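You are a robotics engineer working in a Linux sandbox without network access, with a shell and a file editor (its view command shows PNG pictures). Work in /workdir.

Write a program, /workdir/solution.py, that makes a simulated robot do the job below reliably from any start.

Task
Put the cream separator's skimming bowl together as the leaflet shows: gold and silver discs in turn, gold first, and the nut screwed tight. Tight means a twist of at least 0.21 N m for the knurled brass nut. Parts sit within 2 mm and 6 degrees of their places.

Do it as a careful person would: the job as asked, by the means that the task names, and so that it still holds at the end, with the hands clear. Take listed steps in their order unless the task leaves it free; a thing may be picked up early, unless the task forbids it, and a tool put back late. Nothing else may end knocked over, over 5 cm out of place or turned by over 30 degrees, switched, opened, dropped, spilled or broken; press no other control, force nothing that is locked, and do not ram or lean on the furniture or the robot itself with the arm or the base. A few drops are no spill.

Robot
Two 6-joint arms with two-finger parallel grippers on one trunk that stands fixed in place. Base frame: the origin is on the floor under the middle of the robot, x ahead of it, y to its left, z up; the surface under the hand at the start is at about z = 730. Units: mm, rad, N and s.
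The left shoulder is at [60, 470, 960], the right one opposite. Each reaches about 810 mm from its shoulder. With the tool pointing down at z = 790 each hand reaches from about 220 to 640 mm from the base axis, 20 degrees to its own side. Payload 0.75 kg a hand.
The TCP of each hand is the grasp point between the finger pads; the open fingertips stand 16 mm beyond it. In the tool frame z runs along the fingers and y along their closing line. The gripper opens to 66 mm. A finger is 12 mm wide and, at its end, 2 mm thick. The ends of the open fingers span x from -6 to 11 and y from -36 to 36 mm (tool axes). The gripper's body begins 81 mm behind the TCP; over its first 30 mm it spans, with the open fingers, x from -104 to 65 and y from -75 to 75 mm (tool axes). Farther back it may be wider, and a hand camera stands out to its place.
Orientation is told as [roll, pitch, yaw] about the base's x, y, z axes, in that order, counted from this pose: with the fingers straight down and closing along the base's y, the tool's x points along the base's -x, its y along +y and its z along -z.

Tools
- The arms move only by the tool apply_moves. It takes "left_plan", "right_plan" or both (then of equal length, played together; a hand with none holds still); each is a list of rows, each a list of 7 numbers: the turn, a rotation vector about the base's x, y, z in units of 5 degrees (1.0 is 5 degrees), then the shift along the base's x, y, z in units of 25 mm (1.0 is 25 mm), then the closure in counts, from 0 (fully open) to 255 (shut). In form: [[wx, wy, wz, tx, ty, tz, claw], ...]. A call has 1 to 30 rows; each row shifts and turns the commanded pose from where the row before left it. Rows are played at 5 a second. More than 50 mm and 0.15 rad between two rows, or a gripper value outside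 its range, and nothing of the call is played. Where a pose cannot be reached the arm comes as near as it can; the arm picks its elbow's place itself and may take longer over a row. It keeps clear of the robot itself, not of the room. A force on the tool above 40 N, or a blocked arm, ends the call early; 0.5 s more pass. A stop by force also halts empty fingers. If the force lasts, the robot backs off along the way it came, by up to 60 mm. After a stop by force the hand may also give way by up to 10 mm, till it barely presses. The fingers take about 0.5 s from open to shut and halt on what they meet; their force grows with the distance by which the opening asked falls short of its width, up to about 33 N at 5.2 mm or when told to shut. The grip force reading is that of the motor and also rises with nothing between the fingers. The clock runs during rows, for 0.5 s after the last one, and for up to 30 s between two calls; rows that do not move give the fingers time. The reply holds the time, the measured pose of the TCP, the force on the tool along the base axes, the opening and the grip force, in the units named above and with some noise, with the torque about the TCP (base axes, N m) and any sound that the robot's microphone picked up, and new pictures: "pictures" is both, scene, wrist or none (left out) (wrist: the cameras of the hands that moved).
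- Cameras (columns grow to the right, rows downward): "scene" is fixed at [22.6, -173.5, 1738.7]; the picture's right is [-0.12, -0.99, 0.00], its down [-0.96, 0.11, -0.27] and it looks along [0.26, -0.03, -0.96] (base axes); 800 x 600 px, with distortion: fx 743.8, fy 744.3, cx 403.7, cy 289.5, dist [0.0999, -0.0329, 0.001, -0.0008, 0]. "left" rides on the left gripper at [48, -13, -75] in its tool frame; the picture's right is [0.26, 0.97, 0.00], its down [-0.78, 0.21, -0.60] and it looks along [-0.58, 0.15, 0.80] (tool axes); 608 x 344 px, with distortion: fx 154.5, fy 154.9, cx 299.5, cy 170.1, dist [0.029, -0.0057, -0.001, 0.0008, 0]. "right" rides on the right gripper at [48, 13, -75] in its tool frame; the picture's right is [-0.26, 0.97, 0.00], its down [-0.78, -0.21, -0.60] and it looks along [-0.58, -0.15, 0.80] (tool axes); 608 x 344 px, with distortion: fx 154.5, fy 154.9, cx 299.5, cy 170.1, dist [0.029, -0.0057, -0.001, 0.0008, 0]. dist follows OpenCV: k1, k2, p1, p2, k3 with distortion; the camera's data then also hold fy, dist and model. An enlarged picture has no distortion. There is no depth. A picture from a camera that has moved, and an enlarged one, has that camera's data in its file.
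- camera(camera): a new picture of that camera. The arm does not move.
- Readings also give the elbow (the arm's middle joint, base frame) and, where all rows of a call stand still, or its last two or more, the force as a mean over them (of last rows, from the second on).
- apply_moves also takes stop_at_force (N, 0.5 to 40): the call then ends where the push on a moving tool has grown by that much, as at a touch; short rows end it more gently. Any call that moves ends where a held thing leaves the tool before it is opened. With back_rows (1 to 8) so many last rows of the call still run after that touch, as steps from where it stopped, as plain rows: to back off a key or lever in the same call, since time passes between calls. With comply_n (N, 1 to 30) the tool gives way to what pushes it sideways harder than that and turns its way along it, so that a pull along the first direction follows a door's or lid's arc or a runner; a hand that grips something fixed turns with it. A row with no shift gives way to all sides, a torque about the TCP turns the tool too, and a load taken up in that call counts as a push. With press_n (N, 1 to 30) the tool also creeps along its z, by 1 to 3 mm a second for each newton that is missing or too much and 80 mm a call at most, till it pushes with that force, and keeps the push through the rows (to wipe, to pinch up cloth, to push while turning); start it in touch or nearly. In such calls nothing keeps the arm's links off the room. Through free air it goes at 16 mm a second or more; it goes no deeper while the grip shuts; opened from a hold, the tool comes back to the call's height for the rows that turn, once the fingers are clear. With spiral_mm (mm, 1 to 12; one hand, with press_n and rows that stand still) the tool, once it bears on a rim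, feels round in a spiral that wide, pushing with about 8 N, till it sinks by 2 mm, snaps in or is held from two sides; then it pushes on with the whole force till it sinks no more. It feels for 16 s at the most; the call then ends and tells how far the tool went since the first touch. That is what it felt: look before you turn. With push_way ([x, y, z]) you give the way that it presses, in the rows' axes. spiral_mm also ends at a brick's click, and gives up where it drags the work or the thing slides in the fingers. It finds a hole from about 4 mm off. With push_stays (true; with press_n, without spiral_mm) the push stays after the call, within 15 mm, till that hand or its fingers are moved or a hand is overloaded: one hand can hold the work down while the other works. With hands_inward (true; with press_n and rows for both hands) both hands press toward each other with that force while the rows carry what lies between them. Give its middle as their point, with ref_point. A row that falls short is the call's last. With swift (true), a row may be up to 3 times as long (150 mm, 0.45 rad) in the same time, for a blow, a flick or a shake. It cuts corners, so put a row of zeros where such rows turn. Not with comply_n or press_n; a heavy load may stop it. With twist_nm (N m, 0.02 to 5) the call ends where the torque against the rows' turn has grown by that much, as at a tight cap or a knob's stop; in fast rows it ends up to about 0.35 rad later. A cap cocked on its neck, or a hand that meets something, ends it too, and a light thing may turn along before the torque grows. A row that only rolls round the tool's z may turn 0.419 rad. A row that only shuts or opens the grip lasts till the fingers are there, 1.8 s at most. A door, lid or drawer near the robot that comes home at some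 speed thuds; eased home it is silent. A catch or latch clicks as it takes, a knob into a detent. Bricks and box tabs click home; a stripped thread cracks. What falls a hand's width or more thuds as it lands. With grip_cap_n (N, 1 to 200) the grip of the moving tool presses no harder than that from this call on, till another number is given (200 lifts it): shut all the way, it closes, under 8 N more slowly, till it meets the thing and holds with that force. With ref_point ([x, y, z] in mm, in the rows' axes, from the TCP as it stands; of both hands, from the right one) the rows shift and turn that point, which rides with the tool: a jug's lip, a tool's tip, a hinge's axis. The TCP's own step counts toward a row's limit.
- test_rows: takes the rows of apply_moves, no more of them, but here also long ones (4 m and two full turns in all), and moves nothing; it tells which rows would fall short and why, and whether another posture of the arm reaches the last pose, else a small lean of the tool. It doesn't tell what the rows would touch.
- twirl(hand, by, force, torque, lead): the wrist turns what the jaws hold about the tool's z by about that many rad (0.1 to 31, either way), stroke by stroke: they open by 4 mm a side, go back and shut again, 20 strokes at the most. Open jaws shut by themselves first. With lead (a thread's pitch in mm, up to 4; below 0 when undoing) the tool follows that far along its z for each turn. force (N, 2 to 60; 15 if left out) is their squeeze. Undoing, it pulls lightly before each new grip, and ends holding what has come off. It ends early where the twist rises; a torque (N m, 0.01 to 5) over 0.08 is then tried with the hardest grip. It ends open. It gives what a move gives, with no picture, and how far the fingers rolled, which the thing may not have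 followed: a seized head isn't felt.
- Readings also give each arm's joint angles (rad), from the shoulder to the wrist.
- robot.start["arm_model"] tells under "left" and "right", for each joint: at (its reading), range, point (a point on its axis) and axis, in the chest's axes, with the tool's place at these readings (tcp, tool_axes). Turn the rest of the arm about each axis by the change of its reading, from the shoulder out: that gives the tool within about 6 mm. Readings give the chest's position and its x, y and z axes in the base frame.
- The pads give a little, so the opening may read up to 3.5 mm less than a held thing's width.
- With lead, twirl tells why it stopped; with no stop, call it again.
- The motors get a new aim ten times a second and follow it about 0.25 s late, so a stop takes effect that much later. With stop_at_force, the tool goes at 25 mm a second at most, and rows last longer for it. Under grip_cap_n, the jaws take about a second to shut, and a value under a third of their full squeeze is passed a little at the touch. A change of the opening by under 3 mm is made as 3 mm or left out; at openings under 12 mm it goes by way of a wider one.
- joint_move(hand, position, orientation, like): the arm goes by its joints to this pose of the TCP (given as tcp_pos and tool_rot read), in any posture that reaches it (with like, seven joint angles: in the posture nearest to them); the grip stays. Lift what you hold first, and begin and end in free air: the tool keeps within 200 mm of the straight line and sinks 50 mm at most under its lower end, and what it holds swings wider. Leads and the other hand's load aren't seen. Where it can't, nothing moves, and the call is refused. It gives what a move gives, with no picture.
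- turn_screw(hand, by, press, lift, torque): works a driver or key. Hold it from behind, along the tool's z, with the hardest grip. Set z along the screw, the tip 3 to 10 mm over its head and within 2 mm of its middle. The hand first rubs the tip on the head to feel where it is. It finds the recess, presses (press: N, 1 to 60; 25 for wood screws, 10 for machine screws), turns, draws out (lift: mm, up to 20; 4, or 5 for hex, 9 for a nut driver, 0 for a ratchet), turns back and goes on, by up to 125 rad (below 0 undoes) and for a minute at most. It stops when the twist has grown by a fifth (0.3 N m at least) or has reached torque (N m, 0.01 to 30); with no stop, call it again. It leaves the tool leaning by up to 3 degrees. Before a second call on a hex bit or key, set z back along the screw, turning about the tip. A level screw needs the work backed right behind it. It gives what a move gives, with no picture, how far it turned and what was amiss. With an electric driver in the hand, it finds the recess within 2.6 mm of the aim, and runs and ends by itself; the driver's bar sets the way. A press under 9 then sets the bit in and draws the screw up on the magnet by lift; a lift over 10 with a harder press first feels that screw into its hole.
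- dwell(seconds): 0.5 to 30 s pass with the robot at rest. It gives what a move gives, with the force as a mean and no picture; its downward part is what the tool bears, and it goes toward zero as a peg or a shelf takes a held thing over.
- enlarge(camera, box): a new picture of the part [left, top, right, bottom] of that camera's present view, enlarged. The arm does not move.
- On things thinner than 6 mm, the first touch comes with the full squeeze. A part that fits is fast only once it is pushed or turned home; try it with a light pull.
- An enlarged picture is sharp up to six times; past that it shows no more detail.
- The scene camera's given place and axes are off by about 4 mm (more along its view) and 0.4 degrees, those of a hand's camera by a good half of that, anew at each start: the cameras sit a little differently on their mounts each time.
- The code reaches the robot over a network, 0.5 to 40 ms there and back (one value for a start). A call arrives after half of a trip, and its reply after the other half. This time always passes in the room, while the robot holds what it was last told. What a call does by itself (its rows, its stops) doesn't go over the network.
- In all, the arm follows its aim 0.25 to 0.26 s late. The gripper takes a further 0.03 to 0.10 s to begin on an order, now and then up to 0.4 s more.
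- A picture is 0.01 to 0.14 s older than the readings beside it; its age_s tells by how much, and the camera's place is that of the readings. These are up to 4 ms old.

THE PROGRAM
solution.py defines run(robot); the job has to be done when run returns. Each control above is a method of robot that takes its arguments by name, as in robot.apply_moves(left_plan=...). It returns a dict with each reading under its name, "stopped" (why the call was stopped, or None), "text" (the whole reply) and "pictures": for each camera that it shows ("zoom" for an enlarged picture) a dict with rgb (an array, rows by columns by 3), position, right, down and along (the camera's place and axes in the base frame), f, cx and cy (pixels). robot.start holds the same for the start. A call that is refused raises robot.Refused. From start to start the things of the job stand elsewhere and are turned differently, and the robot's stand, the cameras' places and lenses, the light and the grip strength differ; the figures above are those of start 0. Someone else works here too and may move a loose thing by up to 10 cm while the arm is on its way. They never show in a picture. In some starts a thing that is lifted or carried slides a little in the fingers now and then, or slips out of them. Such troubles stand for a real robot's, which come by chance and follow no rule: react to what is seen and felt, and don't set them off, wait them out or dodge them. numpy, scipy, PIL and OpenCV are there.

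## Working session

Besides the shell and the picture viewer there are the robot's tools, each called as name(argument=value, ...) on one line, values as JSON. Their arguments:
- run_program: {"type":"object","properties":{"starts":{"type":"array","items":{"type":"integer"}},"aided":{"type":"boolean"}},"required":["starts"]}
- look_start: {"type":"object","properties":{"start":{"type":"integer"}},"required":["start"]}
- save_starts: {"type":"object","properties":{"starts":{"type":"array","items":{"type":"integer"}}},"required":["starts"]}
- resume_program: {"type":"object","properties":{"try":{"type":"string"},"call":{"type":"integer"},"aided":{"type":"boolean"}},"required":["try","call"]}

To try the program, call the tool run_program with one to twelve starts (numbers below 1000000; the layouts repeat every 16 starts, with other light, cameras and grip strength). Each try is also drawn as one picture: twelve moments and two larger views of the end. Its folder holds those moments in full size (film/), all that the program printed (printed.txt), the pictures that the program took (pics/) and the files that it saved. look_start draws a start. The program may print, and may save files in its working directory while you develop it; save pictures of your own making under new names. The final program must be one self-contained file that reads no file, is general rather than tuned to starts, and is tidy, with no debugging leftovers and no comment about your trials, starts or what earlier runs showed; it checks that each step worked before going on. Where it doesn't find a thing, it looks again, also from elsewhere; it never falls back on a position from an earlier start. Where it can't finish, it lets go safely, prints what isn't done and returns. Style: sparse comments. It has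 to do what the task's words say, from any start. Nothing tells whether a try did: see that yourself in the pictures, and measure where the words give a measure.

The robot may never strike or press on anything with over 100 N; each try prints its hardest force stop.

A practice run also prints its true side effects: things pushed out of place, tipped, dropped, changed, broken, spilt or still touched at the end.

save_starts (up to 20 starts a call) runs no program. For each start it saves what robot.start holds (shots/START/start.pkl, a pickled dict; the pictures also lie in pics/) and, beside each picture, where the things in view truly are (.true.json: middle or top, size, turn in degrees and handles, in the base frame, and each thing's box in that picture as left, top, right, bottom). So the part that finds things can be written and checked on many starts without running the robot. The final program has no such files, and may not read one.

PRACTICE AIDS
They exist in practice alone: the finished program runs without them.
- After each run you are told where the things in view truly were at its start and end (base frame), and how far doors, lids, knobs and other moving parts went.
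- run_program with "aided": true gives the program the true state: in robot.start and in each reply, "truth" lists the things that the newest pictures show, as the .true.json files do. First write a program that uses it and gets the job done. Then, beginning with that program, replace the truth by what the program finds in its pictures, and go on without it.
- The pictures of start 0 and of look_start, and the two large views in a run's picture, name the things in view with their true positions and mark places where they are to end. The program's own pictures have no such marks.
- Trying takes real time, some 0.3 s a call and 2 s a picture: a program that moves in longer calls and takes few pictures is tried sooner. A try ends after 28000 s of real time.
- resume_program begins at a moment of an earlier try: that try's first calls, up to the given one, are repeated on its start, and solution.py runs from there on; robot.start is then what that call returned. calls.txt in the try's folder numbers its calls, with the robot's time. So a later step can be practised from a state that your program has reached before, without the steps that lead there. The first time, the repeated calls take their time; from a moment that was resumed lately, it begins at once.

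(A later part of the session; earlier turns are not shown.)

```bash
cd /workdir; cat dev/dbg.py
```

```text
# ================= DEV ONLY =================
import pickle, os, time, traceback, io, base64, zlib
np.set_printoptions(precision=1,suppress=True,linewidth=200)
class D: log=open('log.txt','w'); n=0; views=[]; robot=None; calls=0; t=0; quiet=0; truth=None; keep=[]; tag=''
def say(*a):
    print('%4d %4.0f'%(D.calls,D.t),*['%.2f'%x if isinstance(x,float) else x for x in a],file=D.log,flush=True)
def fmt(W): return '%s lean %s yaw %.0f'%(W[:3,3],swing(Z,W[:3,2]*np.sign(W[2,2]))[:2]/DEG,heading(W[:3,0])/DEG)
def snap(view,group,M,text):
    im=np.ascontiguousarray(view.rgb[...,::-1].astype('u1'))
    if group:
        p,_=view.outline(group,M)
        for u in view.project(apply(M,p)): cv2.circle(im,tuple(np.int32(u*16)),11,(255,0,255),-1,cv2.LINE_AA,4)
    D.n+=1; cv2.putText(im,'%d c%d %s'%(D.n,D.calls,text),(4,14),0,0.5,(0,255,255),1,cv2.LINE_AA)
    os.makedirs('v',exist_ok=True); cv2.imwrite('v/%04d.jpg'%D.n,im,[1,88]); return D.n
def nameof(group): return '+'.join(dict.fromkeys(k for s,_ in group for k,v in globals().items() if v is s))
_locate=View.locate
def locate(self,group,M,spread,tries=3):
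    f=_locate(self,group,M,spread,tries)
    if not D.quiet:
        n=snap(self,group,f.M,'%s %.2f'%(nameof(group),f.match))
        say('  v%d'%n,nameof(group)[-14:],'m %.2f n %d'%(f.match,f.count),fmt(self.camera@f.M),'d',(self.camera@f.M)[:3,3]-(self.camera@M)[:3,3])
    return f
View.locate=locate
_sightings=Bench.sightings
def sightings(self,view,*a,**k):
    D.quiet+=1
    try: return _sightings(self,view,*a,**k)
    finally: D.quiet-=1
Bench.sightings=sightings
_view=Arm.view
def view(self,*a,**k):
    v=_view(self,*a,**k); v.call=D.calls
    D.views.append(dict(call=D.calls,side=self.side,f=v.f,centre=v.centre,camera=v.camera,eye=self.eye,width=self.width,q=self.q,held=self.held,state=self.state.copy(),tag=D.tag))
    return v
Arm.view=view
class Spy:
    def __init__(s,r): s.r=r; s.start=r.start; s.Refused=r.Refused; D.robot=s; D.truth=r.start.get('truth'); D.t=r.start.get('t',0); D.all={}; s.note(r.start)
    def note(s,out):
        for t in out.get('truth') or []:
            D.all[t['name']+(str([round(v/40) for v in t['centre'][:2]]) if 'disc' in t['name'] else '')]=t
        if out.get('truth'): D.truth=out['truth']
    def __getattr__(s,n):
        def f(**k):
            out=getattr(s.r,n)(**k)
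            if n!='test_rows': D.calls+=1
            D.t=out.get('t',D.t)
            if out.get('stopped'): say('  STOP',n,out['stopped'])
            extra=[l for l in out['text'].split('\n') if not l.startswith(('t:','left_','right_','chest','left joints','right joints','stops so far'))]
            if n not in('enlarge','camera') and extra: say('  TEXT',n,extra)
            s.note(out)
            return out
        return f
def truth(name): return [t for k,t in D.all.items() if name in k]
def finish():
    pickle.dump((D.views,getattr(D,'all',None),D.keep),open('views.pkl','wb'))
class Pk(pickle.Pickler):
    def persistent_id(s,o):
        if isinstance(o,Spy): return 'robot'
        if isinstance(o,Shape) or isinstance(o,type) and o.__module__==Shape.__module__: return next(k for k,v in globals().items() if v is o)
        if isinstance(o,View): return 'none'
        if isinstance(o,np.ndarray) and o.ndim==3 and o.size>1e5: return 'rgb'
class Up(pickle.Unpickler):
    def persistent_load(s,k): return {'robot':D.robot,'none':None,'rgb':np.zeros((344,608,3),'u1')}[k] if k in('robot','none','rgb') else globals()[k]
def checkpoint(job,name=''):
    os.makedirs('ck',exist_ok=True)
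    with open('ck/%d.pkl'%D.calls,'wb') as f: Pk(f).dump((job,D.calls))
    say('CHECKPOINT',name)
def restore():
    job,D.calls=Up(io.BytesIO(zlib.decompress(base64.b64decode(SAVED)))).load(); return job
```

```bash
cd /workdir && cat src/a_geom.py src/b_shapes.py src/c_view.py
```

```text
"""Assembles the skimming bowl: foot, ring, feed tube, nine discs, top cone, hood and nut.

The hand cameras fit edge models of the parts. The same fits calibrate the arms as they work.
The right arm builds; the left one passes on the discs that the right one cannot reach.
"""
import contextlib
import itertools

import cv2
import numpy as np
from scipy.spatial import ConvexHull
from scipy.spatial.transform import Rotation

TABLE = 730.0
DEG = np.pi / 180
X, Y, Z = np.eye(3)
TURNS = np.arange(24) * 15 * DEG
DOWN = np.diag([-1.0, 1.0, -1.0])


class Trouble(Exception):
    """A step that did not work."""


class NoWay(Trouble):
    """A pose that is out of reach or too close to other things."""


class Stopped(Trouble):
    """A move that the robot has ended early."""


# ---------------------------------------------------------------- poses

def rot(vector):
    return cv2.Rodrigues(np.asarray(vector, float))[0]


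def rotvec(matrix):
    return Rotation.from_matrix(matrix).as_rotvec()


def norm(v):
    return np.linalg.norm(v, axis=-1)


def unit(v):
    return v / np.maximum(norm(v), 1e-9)[..., None]


def pose(place=(0, 0, 0), turn=np.eye(3)):
    T = np.eye(4)
    T[:3, :3], T[:3, 3] = turn, place
    return T


def inv(T):
    return pose(-T[:3, 3] @ T[:3, :3], T[:3, :3].T)


def apply(T, points):
    return np.asarray(points, float) @ T[:3, :3].T + T[:3, 3]


def step(x):
    return pose(x[:3], rot(x[3:]))


def unstep(T):
    return np.r_[T[:3, 3], rotvec(T[:3, :3])]


def apart(A, B, lever):
    """How far two poses are apart; a turn counts with this lever."""
    return norm(unstep(inv(A) @ B) * np.repeat([1, lever], 3))


def shifted(T, by):
    return pose(T[:3, 3] + by, T[:3, :3])


def standing(x, y, z, yaw=0.0):
    return pose((x, y, z), rot(yaw * Z))


def grid(xs, ys, z):
    return np.stack(np.meshgrid(xs, ys, [z]), -1).reshape(-1, 3).astype(float)


def places(points):
    poses = np.tile(np.eye(4), (len(points), 1, 1))
    poses[:, :3, 3] = points
    return poses


def swing(a, b):
    """The smallest rotation vector that turns direction a into b."""
    axis = np.cross(a, b)
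    return unit(axis) * np.arctan2(norm(axis), a @ b)


def lean(T):
    return np.arccos(np.clip(T[2, 2], -1, 1))


def heading(v):
    return np.arctan2(v[1], v[0])


def wrap(angle, period=2 * np.pi):
    return (angle + period / 2) % period - period / 2


# ---------------------------------------------------------------- shapes

class Shape:
    """The edges that a thing shows and the solids that hide others, in the thing's own frame."""

    def __init__(self, profile=(), rims=(), bars=(), hulls=(), pitch=3.0):
        self.frusta = np.array([(*a, *b) for a, b in zip(profile, profile[1:]) if b[1] > a[1]], float).reshape(-1, 4)
        self.round = not bars
        self.hulls = [np.unique(ConvexHull(h).equations.round(6), axis=0) for h in hulls]
        points, ways = [np.zeros((0, 3))], [np.zeros((0, 3))]
        for r, z, *middle in rims:
            a = np.linspace(0, 2 * np.pi, int(22 + 1.6 * r), endpoint=False)
            points.append(np.c_[r * np.cos(a), r * np.sin(a), 0 * a + z] + [*(middle or (0, 0)), 0])
            ways.append(np.c_[-np.sin(a), np.cos(a), 0 * a])
        for a, b in bars:
            p, w = self.bar(np.array(a, float), np.array(b, float), pitch)
            points.append(p)
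            ways.append(w)
        self.points, self.ways = np.vstack(points), np.vstack(ways)

    @staticmethod
    def bar(a, b, pitch=3.0):
        n = int(max(2, norm(b - a) / pitch))
        return a + (np.arange(n)[:, None] + 0.5) / n * (b - a), np.tile(unit(b - a), (n, 1))

    def edges(self, eye):
        points, ways = [self.points], [self.ways]
        for r0, z0, r1, z1 in self.frusta:
            c = (r0 + (r1 - r0) * (eye[2] - z0) / (z1 - z0)) / max(norm(eye[:2]), 1e-6)
            if abs(c) < 0.97 and z1 - z0 > 5:
                for a in heading(eye) + np.arccos(c) * np.array([1, -1]):
                    out = np.array([np.cos(a), np.sin(a), 0])
                    p, w = self.bar(r0 * out + z0 * Z, r1 * out + z1 * Z)
                    points.append(p)
                    ways.append(w)
        return np.vstack(points), np.vstack(ways)

    def hides(self, points, eye, grow):
        d = eye - points
        d[np.abs(d[:, 2]) < 1e-6, 2] = 1e-6
        hidden = np.zeros(len(points), bool)
        for r0, z0, r1, z1 in self.frusta:
            ta, tb = (z0 - min(grow, 0.05) - points[:, 2]) / d[:, 2], (z1 + min(grow, 0.05) - points[:, 2]) / d[:, 2]
            lo, hi = np.maximum(np.minimum(ta, tb), 0), np.minimum(np.maximum(ta, tb), 1)
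            slope = (r1 - r0) / (z1 - z0)
            r, dr = r0 + grow + slope * (points[:, 2] - z0), slope * d[:, 2]
            a = (d[:, :2] ** 2).sum(1) - dr ** 2
            b = (points[:, :2] * d[:, :2]).sum(1) - r * dr
            c = (points[:, :2] ** 2).sum(1) - r ** 2
            for t in (lo, hi, np.clip(-b / np.maximum(a, 1e-9), lo, hi)):
                hidden |= (lo < hi) & (a * t * t + 2 * b * t + c < 0)
        for planes in self.hulls:
            gap, rate = points @ planes[:, :3].T + planes[:, 3] - grow, d @ planes[:, :3].T
            t = -gap / np.where(np.abs(rate) < 1e-9, 1e-9, rate)
            enter, leave = np.where(rate < -1e-9, t, 0).max(1), np.where(rate >= -1e-9, t, 1).min(1)
            hidden |= np.maximum(enter, 0) < np.minimum(leave, 1)
        return hidden


class Hoop(Shape):
    """A ring with a rounded square section, of which only the outline is used."""

    def __init__(self, radius, half, corner):
        super().__init__(rims=[(radius, half)])
        self.flat, self.corner = half - corner, corner

    def edges(self, eye):
        across, out = unit(np.cross(self.ways, eye - self.points)), np.cross(self.ways, Z)
        side = np.tanh(8 * (across * out).sum(1))[:, None] * out + np.tanh(8 * across[:, 2:]) * Z
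        side = self.corner * across + self.flat * side
        return np.vstack([self.points + side, self.points - side]), np.vstack([self.ways, self.ways])


class Dish(Shape):
    """A thin cone, which shows other rims from below."""

    def __init__(self, profile, rims, inner_rims):
        super().__init__(profile, rims)
        self.inside = Shape(rims=inner_rims)

    def edges(self, eye):
        return super().edges(eye) if eye[2] > 0 else self.inside.edges(eye)

    def hides(self, points, eye, grow):
        return super().hides(points, eye, grow) & (eye[2] > 0 or grow > 0)


def box(x, y, z0, z1):
    return list(itertools.product((-x, x), (-y, y), (z0, z1)))


def frame(x, y, z):
    corners = [(-x, -y, z), (x, -y, z), (x, y, z), (-x, y, z)]
    return list(zip(corners, corners[1:] + corners[:1]))


# Heights above the bench.
HOLDER_TOP, FOOT_SEAT, RING_SEAT, HOOD_SEAT, BOSS_TOP, TUBE_TOP, SPINDLE_TOP = 25.0, 14.0, 31.0, 35.0, 39.0, 94.0, 113.0
NUT_START, NUT_SEAT, PEG_SEAT, PEG_TOP, DISC_PITCH = 111.0, 102.0, 22.5, 40.0, 2.9

HOLDER = Shape(rims=[(4.3, 7, 0, 44.3), (4.3, 7, 0, -44.3)],
               bars=frame(31.8, 31.8, HOLDER_TOP) + frame(32, 32, 0) + frame(12, 12, HOLDER_TOP) + frame(11.8, 54.1, 4.7),
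               hulls=[box(31.8, 31.8, 0, HOLDER_TOP), box(11.8, 54.1, 0, 4.7)])
FOOT = Shape([(35, 14), (35, 17), (28.5, 17), (28.5, 23.5), (27.4, 25), (5.8, 25), (5.8, 97.5), (4.9, 99)],
             [(35, 14), (35, 17), (28.5, 17), (27.4, 25), (5.8, 25), (4.9, 99)])
SPIGOT = Shape(bars=frame(10.5, 10.5, 0.3) + frame(10.7, 10.7, 11.8)
               + [((x, y, 1), (x, y, 11.8)) for x, y, _ in box(10.5, 10.5, 0, 0)[::2]],
               hulls=[box(10.5, 10.5, 0.3, 14)], pitch=1.0)
RING = Hoop(31.65, 2.05, 0.6)
TUBE = Shape([(28, 0), (28, 1), (15, 14), (9.9, 14), (9.9, 51.5), (8, 55)],
             [(28, 0.5), (15, 14), (9.9, 14), (9.9, 51.5), (8, 55), (6.3, 55)])
DISC = Dish([(28, 0), (28, 1.5), (15, 14.3)], [(28, 0.9), (15, 14.3), (10.35, 14.3)], [(28, 0), (14.3, 13), (10.35, 13)])
CONE = Shape([(28, 0), (28, 1.2), (13, 14.2), (13, 26.2)], [(28, 0.6), (13, 14.2), (13, 26.2), (10.35, 26.2)])
HOOD = Shape([(33.5, 0), (33.5, 38.2), (18, 54.1), (18, 67)], [(33.5, 38.2), (18, 54.1), (18, 67), (6.35, 67)])
NUT = Shape([(14.8, 0), (14.8, 12.5), (14.1, 14)], [(14.8, 0.5), (14.1, 14), (6.2, 14)])
RING_REST = Shape(bars=frame(44, 16, 0), hulls=[box(44, 16, -12, 0)])
PEG = Shape([(13, 8), (13, 34), (9.3, 34), (9.3, 38), (7.5, 40)], [(13, 8), (13, 34), (9.3, 38), (7.5, 40)])
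LEAFLET = Shape(hulls=[[(0.53 * z + d, y, z) for y in (0, 470) for z in (0, 260) for d in (0, 60)]])
LEAFLET_CORNER = Shape(bars=[((0, 0, 1), end) for end in ((0, 90, 1), (69, 0, 130), (100, 0, 1))])
FINGER = Shape(hulls=[[(x, y, z) for z, xs, ys in ((16, (-1.3, 8.4), (0, 2.5)), (-12, (-11, 14.5), (2.5, 14.5)),
                                                   (-42, (-26, 33), (5, 25)), (-81, (-20, 27), (8, 28)))
                       for x in xs for y in ys]])
FINGERTIP = Shape(bars=[((8.4, 0, 16), (-1.3, 0, 16)), ((8.4, 2.2, 16), (14.1, 14.5, -12)), ((-1.3, 0, 16), (-14.8, 3.7, -22))],
                  pitch=1.2)


def jaws(shape, width):
    return [(shape, pose((0, side * (width / 2 - 0.25), 0), np.diag([1.0, side, 1.0]))) for side in (1, -1)]


def alone(shape):
    return [(shape, np.eye(4))]


# ---------------------------------------------------------------- pictures

def camera_pose(picture):
    return pose(picture['position'], rot(rotvec(np.array([picture['right'], picture['down'], picture['along']]).T)))


class View:
    """A picture without distortion. Poses that it is asked about are in the camera's frame."""

    def __init__(self, picture, camera, blinds=()):
        self.rgb = np.asarray(picture['rgb'], np.float32)
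        self.f, self.centre = picture['f'], np.array([picture['cx'], picture['cy']])
        self.size = np.array(self.rgb.shape[1::-1])
        self.smooth = cv2.GaussianBlur(self.rgb, (0, 0), 0.8)
        self.camera, self.blinds = camera, list(blinds)
        self.fields = {}
        slope = norm(self.smooth[:, 1:] - self.smooth[:, :-1])
        self.grain = float(np.clip(np.percentile(slope, 45), 0.5, 3))

    def project(self, points):
        return self.centre + self.f * points[..., :2] / np.maximum(points[..., 2:], 1)

    def ray(self, pixels):
        xy = (np.asarray(pixels, float) - self.centre) / self.f
        return np.concatenate([xy, np.ones_like(xy[..., :1])], -1)

    def within(self, pixels, margin=3):
        return ((pixels > margin) & (pixels < self.size - 1 - margin)).all(-1)

    def free(self, points):
        """Which points (camera frame) are in the picture and not behind the fingers or their load."""
        seen = self.within(self.project(points)) & (points[:, 2] > 10)
        for shape, T in self.blinds:
            back = inv(T)
            seen &= ~shape.hides(apply(back, points), back[:3, 3], 1.0)
        return seen

    @staticmethod
    def sample(image, pixels):
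        pixels = pixels.astype(np.float32)
        return cv2.remap(image, pixels[..., 0], pixels[..., 1], cv2.INTER_LINEAR, borderMode=cv2.BORDER_REPLICATE)

    def colour(self, points):
        points = points[self.free(points)]
        return np.median(self.sample(self.smooth, self.project(points)[None])[0], 0) if len(points) else np.full(3, np.nan)

    def colours(self, points):
        return self.sample(self.smooth, self.project(points))

    def field(self, blur):
        """Edge directions as doubled angles, with strong edges saturated."""
        if blur not in self.fields:
            image = cv2.GaussianBlur(self.rgb, (0, 0), max(0.6, 0.4 * blur))
            gx, gy = cv2.Scharr(image, -1, 1, 0) / 32, cv2.Scharr(image, -1, 0, 1) / 32
            a, b, c = (gx * gx).sum(2), (gy * gy).sum(2), (gx * gy).sum(2)
            J = np.dstack([a - b, 2 * c]) / (a + b + (3.5 * self.grain / max(1, 0.4 * blur)) ** 2)[..., None]
            self.fields[blur] = cv2.GaussianBlur(J, (0, 0), 0.6 * blur)
        return self.fields[blur]

    def outline(self, group, M):
        """Visible edge points and their directions, for a list of (shape, pose) whose frame is at M."""
        eye = inv(M)[:3, 3]
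        edges = [(T, *shape.edges(apply(inv(T), eye))) for shape, T in group]
        points = np.vstack([apply(T, p) for T, p, _ in edges])
        ways = np.vstack([w @ T[:3, :3].T for T, _, w in edges])
        seen = self.free(apply(M, points))
        for shape, T in group:
            back = inv(T)
            seen &= ~shape.hides(apply(back, points), apply(back, eye), -0.25)
        return points[seen], ways[seen]

    def share(self, shape, M):
        """How much of the shape is in plain view."""
        return self.free(apply(M, shape.points)).mean()

    def normals(self, M, points, ways):
        pixels = self.project(apply(M, points))
        along = unit(self.project(apply(M, points + 0.1 * ways)) - pixels)
        return pixels, np.stack([along[..., 1], -along[..., 0]], -1)

    def probe(self, pixels, normals, reach):
        """Offset to the likeliest edge along each normal, and that edge's strength from 0 to 1."""
        s = np.arange(-np.ceil(reach) - 1.5, np.ceil(reach) + 1.6, 0.5)
        line = pixels[:, None] + s[None, :, None] * normals[:, None]
        side = normals[:, None, ::-1] * [1, -1]
        rows = [self.sample(self.smooth, line + k * side) for k in (-1.2, 0, 1.2)]
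        mean = sum(rows) / 3
        g, s = norm(mean[:, 2:] - mean[:, :-2]), s[1:-1]
        skew = norm(rows[2] - rows[0])[:, 1:-1] / 2.4
        left, mid, right = g[:, :-2], g[:, 1:-1], g[:, 2:]
        peak = (mid >= left) & (mid > right) & (mid > 2 * skew[:, 1:-1])
        strength = peak * mid ** 2 / (mid ** 2 + (3 * self.grain) ** 2)
        k = np.argmax(strength * mid ** 0.25 * np.exp(-0.7 * (s[1:-1] / reach) ** 2), 1)
        i = np.arange(len(k))
        bend = np.minimum(left[i, k] - 2 * mid[i, k] + right[i, k], -1e-6)
        return s[1:-1][k] + 0.25 * np.clip((left[i, k] - right[i, k]) / bend, -2, 2), strength[i, k]

    def refine(self, group, M, prior, spread, reach):
        """Pulls pose M onto the edges; the prior pose holds with this spread (mm and rad, thing's axes)."""
        scale = self.f / max(M[2, 3], 30)
        fine = max(1.0, 0.3 * scale)
        weight = np.diag(1 / np.asarray(spread, float) ** 2)
        for reach in np.geomspace(max(reach, 2 * fine), 1.5 * fine, 6):
            points, ways = self.outline(group, M)
            if len(points) < 12:
                return Fit(M, np.zeros((6, 6)), 0.0, 0)
            pixels, normals = self.normals(M, points, ways)
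            offset, strength = self.probe(pixels, normals, reach)
            P = apply(M, points)
            pull = np.c_[normals, -(normals * P[:, :2]).sum(1) / P[:, 2]] * (self.f / P[:, 2:]) @ M[:3, :3]
            J = np.c_[pull, np.cross(points, pull)]
            x, off_prior = np.zeros(6), unstep(inv(M) @ prior)
            for _ in range(4):
                w = strength / (1 + ((offset - J @ x) / (0.45 * reach)) ** 2) ** 2 / (1.2 * reach) ** 2
                info = J.T @ (J * w[:, None])
                x = np.linalg.solve(info + weight, J.T @ (w * offset) + weight @ off_prior)
            M = M @ step(x)
        near = strength * np.exp(-0.5 * ((offset - J @ x) / (0.7 * fine)) ** 2)
        return Fit(M, info, float(near.mean()), len(points))

    def scan(self, shape, poses, blur=2):
        """How well the shape's edges match at each of many poses."""
        grid = np.stack(np.meshgrid(*(np.arange(0, n, 8) for n in self.size)), -1)
        clear = self.free(300 * self.ray(np.clip(grid, 4, None)).reshape(-1, 3)).reshape(grid.shape[:2])
        clear = cv2.resize(clear.astype(np.float32), tuple(self.size), interpolation=cv2.INTER_NEAREST)
        field = np.pad(np.dstack([self.field(blur) * clear[..., None], clear])[1:-1, 1:-1], ((1, 1), (1, 1), (0, 0)))
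        R, t = poses[:, :3, :3], poses[:, :3, 3]
        eyes = -np.einsum('nji,nj->ni', R, t)
        if shape.round:
            c, s = unit(eyes[:, :2]).T[:, :, None]
            R = np.stack([c * R[..., 0] + s * R[..., 1], c * R[..., 1] - s * R[..., 0], R[..., 2]], -1)
            eyes = -np.einsum('nji,nj->ni', R, t)
        keys = np.round(unit(eyes) * 9) @ [1, 32, 1024]
        keys[~self.within(self.project(t), -20) | (t[:, 2] < 40)] = np.nan
        scores = np.zeros(len(poses))
        for key in np.unique(keys[np.isfinite(keys)]):
            k = np.flatnonzero(keys == key)
            eye = eyes[k].mean(0)
            points, ways = shape.edges(eye)
            seen = np.flatnonzero(~shape.hides(points, eye, -0.25))[::max(1, len(points) // 90)]
            for k in np.array_split(k, len(k) // 4000 + 1):
                P, V = points[seen] @ R[k].transpose(0, 2, 1) + t[k, None], ways[seen] @ R[k].transpose(0, 2, 1)
                a, b = unit(V[..., :2] * P[..., 2:] - P[..., :2] * V[..., 2:]).transpose(2, 0, 1)
                J = self.sample(field, self.project(P))
                scores[k] = (J[..., 0] * (b * b - a * a) - J[..., 1] * 2 * a * b).sum(1) / np.maximum(J[..., 2].sum(1), 0.8 * len(seen))
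        return scores

    def locate(self, group, M, spread, tries=3):
        """Searches round pose M for the best match of the edges, then refines it."""
        spread = np.asarray(spread, float)
        points, ways = self.outline(group, M)
        if len(points) < 12:
            return Fit(M, np.zeros((6, 6)), 0.0, 0)
        every = max(1, len(points) // 110)
        points, ways = points[::every], ways[::every]
        middle = points.mean(0)
        depth = apply(M, middle)[2]
        scale = self.f / depth
        span = 2.2 * spread[:3].max() * scale
        blur = int(np.clip(round(span / 11), 1, 6))
        grid = np.arange(-np.ceil(span / blur), np.ceil(span / blur) + 1) * blur
        shifts = np.stack(np.meshgrid(grid, grid), -1).reshape(-1, 2)
        shifts = shifts[norm(shifts) <= span + blur]
        field, found = self.field(blur), []
        size = norm(points - middle).max()
        count = int(np.clip(4 * tries * size * scale * (spread[3:].max() + spread[2] / depth) / blur, 1, 16 * tries))
        for draw in 4 * ((0.5 + np.arange(count)[:, None] * 1.1673 ** -np.arange(1.0, 5)) % 1 - 0.5):
            turned = M @ pose(middle) @ step(np.r_[0, 0, 0, draw[:3] * spread[3:]]) @ pose(-middle)
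            guess = shifted(turned, unit(apply(M, middle)) * draw[3] * spread[2])
            pixels, n = self.normals(guess, points, ways)
            J = self.sample(field, shifts[:, None] + pixels[None])
            score = (J[..., 0] @ (n[:, 0] ** 2 - n[:, 1] ** 2) + J[..., 1] @ (2 * n[:, 0] * n[:, 1])) / len(points)
            score *= 1 - 0.15 * (norm(shifts) / span) ** 2
            best = np.argmax(score)
            found.append((score[best], shifted(guess, np.r_[shifts[best] / scale, 0])))
        found.sort(key=lambda item: -item[0])
        fits = [self.refine(group, guess, M, spread, 1.6 * blur + 1) for _, guess in found[:tries]]
        return max(fits, key=lambda fit: fit.match)


class Fit:
    def __init__(self, M, info, match, count):
        self.M, self.info, self.match, self.count = M, info, match, count


UNSEEN = Fit(np.eye(4), np.zeros((6, 6)), 0.0, 0)
```

```bash
cd /workdir && cat src/d_kin.py src/e_arm.py
```

```text
# ---------------------------------------------------------------- arms

class Chain:
    """An arm's six joints, from the model that the robot gives at the start."""
    MASSES = np.array([0.8, 0.8, 0.35, 0.4, 0.7])

    def __init__(self, start, side):
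        model, used = start['arm_model'][side], [0, 1, 3, 4, 5, 6]
        chest = pose(start['chest position'], np.array(start['chest axes']).T)
        self.used, self.at = used, np.array(model['at'])[used]
        self.range = np.array(model['range'])[used]
        self.points = apply(chest, np.array(model['point'])[used])
        self.axes = unit(np.array(model['axis'])[used]) @ chest[:3, :3].T
        self.tool = chest @ pose(model['tcp'], rot(rotvec(np.array(model['tool_axes']).T)))
        self.shoulder = self.points[1]
        bends = np.linspace(*self.range[2], 300)
        stretches = np.array([self.stretch(np.r_[self.at[:2], bend, self.at[3:]]) for bend in bends])
        straight = bends[np.argmax(stretches)]
        bends = bends[(stretches < 0.992) & ((bends - straight) * (self.at[2] - straight) > 0)]
        self.range[2] = bends[[0, -1]]

    def walk(self, q):
        """The tool's pose and the joints' points and axes at these angles."""
        T, points, axes = np.eye(4), [], []
        for point, axis, angle in zip(self.points, self.axes, q - self.at):
            points.append(apply(T, point))
            axes.append(T[:3, :3] @ axis)
            R = rot(axis * angle)
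            T = T @ pose(point - R @ point, R)
        return T @ self.tool, np.array(points), np.array(axes)

    def jacobian(self, q):
        T, points, axes = self.walk(q)
        return T, np.c_[np.cross(axes, T[:3, 3] - points), axes].T

    def stretch(self, q):
        """How straight the elbow is; 1 is straight."""
        shoulder, elbow, _, wrist = self.walk(q)[1][1:5]
        return norm(wrist - shoulder) / (norm(elbow - shoulder) + norm(wrist - elbow))

    def loads(self, q):
        """The torque of the links' weight on each joint, N m."""
        T, p, axes = self.walk(q)
        middles = np.array([0.35 * p[1] + 0.65 * p[2], 0.65 * p[2] + 0.35 * p[4], 0.15 * p[2] + 0.85 * p[4],
                            0.55 * p[4] + 0.45 * p[5], apply(T, (-10, 0, -100))])
        return np.array([np.cross(middles[max(j - 1, 0):] - p[j], -Z) @ axes[j] @ self.MASSES[max(j - 1, 0):]
                         for j in range(6)]) * 9.81e-3

    def solve(self, goal, q, limited=True):
        """Joint angles for a pose, starting from q, and by how much they miss it (mm)."""
        low, high = self.range.T if limited else (-np.inf, np.inf)
        q, lever = np.clip(q, low, high), np.array([1, 1, 1, 200, 200, 200])
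        for _ in range(40):
            T, J = self.jacobian(q)
            miss = np.r_[goal[:3, 3] - T[:3, 3], rotvec(goal[:3, :3] @ T[:3, :3].T)] * lever
            J = J * lever[:, None]
            for _ in range(2):
                change = np.linalg.solve(J.T @ J + 20 * np.eye(6), J.T @ miss)
                J[:, (q <= low) & (change < 0) | (q >= high) & (change > 0)] = 0
            if norm(miss) < 0.02 or norm(change) < 1e-5:
                break
            q = np.clip(q + change / max(1, np.abs(change).max() / 0.3), low, high)
        return q, norm(miss)
class Arm:
    """One arm with its camera. Poses are true ones in the holder's frame, as far as the calibration knows them."""
    PLAY = np.array([1.5, 9.0, 3.0, 0.5, 0.5, 0.5]) * 1e-3
    JITTER = np.array([0.05, 0.05, 0.05, 0.15, 0.15, 0.15]) * DEG
    EAGER = np.array([0.05, 1.0, 0.05, 1.0, 1.0, 0.0])
    OPEN = 66.0
    # The robot keeps these balls round its gripper (x, y, z, radius) off its stand, whose front and top are at STAND.
    GUARD = np.array([(x, side * y, z, r) for x, y, z, r in ((1, 37, -13, 13), (5, 15, -82, 45), (-42, 20, -110, 35)) for side in (1, -1)])
    STAND = np.array([185.0, 830.0])

    def __init__(self, robot, side):
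        self.robot, self.side, self.chain = robot, side, Chain(robot.start, side)
        self.state = np.r_[np.zeros(10), TABLE, 0]  # joint offsets, sag of shoulder and elbow, the holder's x, y, z, yaw
        self.doubt = np.diag(np.r_[np.array([0.1, 1.2, 1.2, 3.0, 2.5, 4.5, 0.06, 0.06]) * DEG, 40, 40, 2, 0.2] ** 2)
        self.claw, self.load, self.held, self.taken = 0.0, None, None, None
        self.mishaps = []  # poses at which the hand was stopped or gripped in vain
        self.read(robot.start)
        self.home, self.aim, self.bias, self.slack = self.q.copy(), self.q.copy(), np.zeros(6), np.zeros(6)
        self.lens = robot.start['pictures'][side]
        self.eye = self.mount = inv(self.chain.walk(self.q)[0]) @ camera_pose(self.lens)

    def ask(self, control, **arguments):
        try:
            return getattr(self.robot, control)(**arguments)
        except self.robot.Refused as refusal:
            raise Trouble('the robot refuses: %s' % refusal) from None

    def read(self, reply):
        turn = Rotation.from_euler('xyz', reply[self.side + '_tool_rot']).as_matrix() @ DOWN
        angles = np.array(reply[self.side + '_joint angles'])[self.chain.used]
        self.q = self.chain.solve(pose(reply[self.side + '_tcp_pos'], turn), angles, False)[0]
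        self.width, self.reply = reply[self.side + '_gripper_width'], reply
        self.update()

    def error(self, q):
        return self.state[:6] + np.r_[0, self.state[6:8] * self.chain.loads(q)[1:3], 0, 0, 0]

    def update(self):
        self.base = inv(standing(*self.state[8:]))
        self.angles = self.q + self.error(self.q)
        self.tool = self.base @ self.chain.walk(self.angles)[0]
        self.shoulder = apply(self.base, self.chain.shoulder)

    @property
    def camera(self):
        return self.tool @ self.eye

    def bearing(self, place):
        return heading(place - self.shoulder)

    def posture(self, goal):
        """Joint angles for a pose, or None unless it is comfortably within reach."""
        q, miss = self.chain.solve(inv(self.base) @ goal, self.home)
        spare = np.minimum(q - self.chain.range[:, 0], self.chain.range[:, 1] - q)
        balls = apply(self.chain.walk(q - self.error(q))[0], self.GUARD[:, :3])
        gap = (norm(np.maximum(balls[:, ::2] - self.STAND, 0)) - self.GUARD[:, 3]).min()
        return q if miss < 0.5 and spare.min() > 0.05 and q[4] > 0.2 and self.chain.stretch(q) < 0.985 and gap > 7 else None

    # ---- moving

    def play(self, aims, rest=1, trust=1.0, **options):
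        """Sends joint aims as rows. The joints follow with a dead band and a bias, which is learnt with this trust."""
        before, rows = self.chain.walk(self.aim)[0], []
        for aim in aims:
            T = self.chain.walk(aim)[0]
            turn, shift = rotvec(T[:3, :3] @ before[:3, :3].T), T[:3, 3] - before[:3, 3]
            count = int(max(norm(turn) / 0.145, norm(shift) / 48)) + 1
            rows += [[*(turn / count / (5 * DEG)), *(shift / count / 25), self.claw]] * count
            before = T
        rows += [[0, 0, 0, 0, 0, 0, self.claw]] * rest
        stopped = None
        while rows and not stopped:
            plan = {self.side + '_plan': np.array(rows[:30], float).tolist()}
            self.read(self.ask('apply_moves', **plan, **options))
            rows, stopped = rows[30:], self.reply['stopped']
        astray = not stopped and len(aims) and apart(before, self.chain.walk(self.q)[0], 200) > 60
        if stopped or astray:
            self.aim, self.slack = self.q + self.bias, np.zeros(6)
        elif len(aims):
            for aim in aims:
                self.aim, self.slack = aim, np.clip(self.slack + aim - self.aim, -self.PLAY, self.PLAY)
            self.bias = self.bias + trust * (self.aim - self.q - self.slack - self.bias)
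        if self.load and self.claw == 255 and not self.load.fits(self.width):
            raise Trouble('the %s slips out of the fingers' % self.load.name)
        if stopped or astray:
            say('NOTE', 'astray', np.round(aims[-1] if len(aims) else self.aim, 2).tolist(), self.q.round(2).tolist(), fmt(self.tool))
            self.mishaps.append(self.tool)
            raise Stopped('the %s arm %s' % (self.side, 'is stopped (%s)' % stopped if stopped else 'does not follow'))

    def glide(self, *goals, pace=30.0, rest=1, leeway=3.0, **options):
        """Straight lines through these tool poses, at pace mm a row, and off them by the leeway at most."""
        start, angles, q, slack, aims = inv(self.base) @ self.tool, self.angles, self.q, self.slack, []
        for goal in goals:
            goal = inv(self.base) @ goal
            shift, turn = goal[:3, 3] - start[:3, 3], rotvec(goal[:3, :3] @ start[:3, :3].T)
            count = int(max(norm(shift) / pace, norm(turn) / 0.11)) + 1
            for k in np.arange(1, count + 1) / count:
                angles, miss = self.chain.solve(pose(start[:3, 3] + k * shift, rot(k * turn) @ start[:3, :3]), angles)
                if miss > leeway:
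                    raise Trouble('a pose is out of reach of the %s arm' % self.side)
                before, q = q, angles - self.error(angles)
                slack = np.where(np.abs(q - before) > 6e-4, np.sign(q - before) * self.PLAY, slack)
                aims.append(q + self.bias + slack)
            start = goal
        return self.play(aims, rest, **options)

    def travel(self, goal, height):
        """Up to this height if below it, across by the wrist's own way round, and down to the goal."""
        up, over = (shifted(T, max(0, height - T[2, 3]) * Z) for T in (self.tool, goal))
        end = self.chain.solve(inv(self.base) @ over, self.home)[0]
        halfway = self.base @ self.chain.walk((self.angles + end) / 2)[0]
        halfway[2, 3] = (up[2, 3] + over[2, 3]) / 2
        return self.glide(up, up, halfway, over, over, goal, rest=2, leeway=60)

    def steer(self, start, goal, point, gain=0.6, pace=3.0, trust=1.0):
        """Goes on from one aim to the next. A miss of the tool's point is made up mostly by the wrist, which has no play."""
        before, after = (self.chain.solve(inv(self.base) @ T, self.angles)[0] for T in (start, goal))
        here = apply(self.tool, point)
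        J = self.levers(pose(here))[:3, :6]
        fix = self.EAGER * (J.T @ np.linalg.solve(J * self.EAGER @ J.T + 500 * np.eye(3), apply(start, point) - here))
        change, count = after - before + gain * fix, int(norm(goal[:3, 3] - start[:3, 3]) / pace) + 1
        return self.play([self.aim + change * (k + 1) / count for k in range(count)], trust=trust)

    def settle(self, goal, point, within):
        """Steers on the spot until the tool's point is within this distance of its place."""
        for _ in range(4):
            if norm((apply(goal, point) - apply(self.tool, point)) * [1, 1, 0.7]) > within:
                self.steer(goal, goal, point, 0.9, trust=0)

    def roll(self, by, pace=0.14, rest=1, **options):
        """Turns the last joint alone, by pace rad a row. False if the move is stopped."""
        aims = np.linspace(self.aim, self.aim + np.r_[np.zeros(5), by], int(abs(by) / pace) + 2)[1:]
        try:
            self.play(aims, rest, 0, **options)
        except Stopped:
            return False
        return True

    def twist(self):
        """The torque with which the wrist turns about the tool's z, N m."""
        return -self.chain.walk(self.q)[0][:3, 2] @ self.reply[self.side + '_moment']

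    def open(self, width=OPEN, **options):
        self.claw = float(np.clip(255 * (1 - width / self.OPEN), 0, 255))
        return self.play([], 2, **options)

    # ---- seeing

    def view(self, points=None, margin=8.0):
        """An enlarged picture that takes in these points of the room, or else the whole view."""
        size = np.array(self.lens['rgb'].shape[1::-1])
        low, high = np.zeros(2), size
        if points is not None:
            P = apply(inv(self.camera), points)
            depth = np.maximum(P[:, 2:], 25)
            pixels = [self.lens['cx'], self.lens['cy']] + self.lens['f'] * P[:, :2] / depth
            pad = self.lens['f'] * margin / depth
            low = np.clip((pixels - pad).min(0), 0, size - 40)
            high = np.clip((pixels + pad).max(0), low + 40, size)
        picture = self.ask('enlarge', camera=self.side, box=[int(v) for v in (*low, *high)])['pictures']['zoom']
        return View(picture, self.camera, [(shape, inv(self.eye) @ T) for shape, T in jaws(FINGER, self.width)])

    def view_of(self, group, W, margin=8.0):
        return self.view(np.vstack([apply(W @ T, shape.points) for shape, T in group]), margin)

    def find(self, group, W, spread, tries=3, view=None, behind=()):
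        """Fits a group that should be near W, and that may be partly hidden by the load or other things."""
        view = view or self.view_of(group, W, 4 + 2 * max(spread[:3]))
        blinds = view.blinds
        hiding = list(behind) + ([(self.load.shape, self.tool @ self.held)] if self.load else [])
        view.blinds = blinds + [(shape, inv(self.camera) @ T) for shape, T in hiding]
        fit = view.locate(group, inv(self.camera) @ W, spread, tries)
        view.blinds = blinds
        fit.W, fit.view = self.camera @ fit.M, view
        return fit

    def aim_camera(self):
        """Finds the camera's place on the hand from the open fingers."""
        group = jaws(FINGERTIP, self.width)
        view = self.view_of(group, self.tool, 10)
        view.blinds = []
        fit = view.locate(group, inv(self.eye), [3, 3, 3, 0.004, 0.004, 0.004], tries=8)
        if fit.match > 0.7:
            self.eye = inv(fit.M)
        return fit.match > 0.7

    # ---- calibrating

    def adopt(self, W):
        """Makes the holder, seen at W, the origin."""
        T = inv(self.base) @ W
        self.state[[8, 9, 11]] = T[0, 3], T[1, 3], heading(T[:3, 0])
        self.update()

    def levers(self, W):
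        """How the seen pose of a thing at W moves with the state."""
        _, points, axes = self.chain.walk(self.angles)
        points, axes = apply(self.base, points), axes @ self.base[:3, :3].T
        H = np.zeros((6, 12))
        H[:, :6] = np.c_[np.cross(axes, W[:3, 3] - points), axes].T
        H[:, 6:8] = H[:, 1:3] * self.chain.loads(self.q)[1:3]
        H[:3, 8:11], H[:, 11] = -self.base[:3, :3], -np.r_[np.cross(Z, W[:3, 3]), Z]
        return H

    def spread(self, W=np.eye(4)):
        H = self.levers(W)
        return np.minimum(np.sqrt(np.diag(H @ self.doubt @ H.T)), [16, 16, 12, 0.06, 0.06, 0.1]) + [1.5, 1.5, 2, 0.015, 0.015, 0.015]

    def learn(self, fit, height=None):
        """Kalman update from a fit: of the holder, or of a thing that stands upright at a known height."""
        prior = self.state.copy()
        self.doubt[:6, :6] += np.diag(self.JITTER ** 2) * 0.05
        for _ in range(3):
            W = self.camera @ fit.M
            if height is None:
                error, floor = unstep(W), [0.2, 0.2, 0.5, 0.005, 0.005, 0.002]
            else:
                error, floor = np.r_[0, 0, W[2, 3] - height, swing(Z, W[:3, 2])], [1e3, 1e3, 0.7, 0.01, 0.01, 10]
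            H, turn = self.levers(W), np.kron(np.eye(2), W[:3, :3])
            noise = 4 * turn @ np.linalg.inv(fit.info + np.diag([1e-3] * 3 + [1] * 3)) @ turn.T
            noise += (H[:, :6] * self.JITTER ** 2) @ H[:, :6].T + np.diag(floor) ** 2
            surprise = H @ (self.state - prior) - error
            S = H @ self.doubt @ H.T
            noise *= max(1, surprise @ np.linalg.solve(S + noise, surprise) / 12) ** 2
            gain = self.doubt @ H.T @ np.linalg.inv(S + noise)
            self.state = prior + gain @ surprise
            self.update()
        self.doubt = self.doubt - gain @ (S + noise) @ gain.T
        fit.W = self.camera @ fit.M


def hand(place, yaw=0.0, tilt=0.0):
    """A tool pose. With yaw 0 the camera is on the robot's side; tilt swings the fingertips away from it."""
    return pose(place, rot(yaw * Z) @ rot(-tilt * Y) @ DOWN)
```

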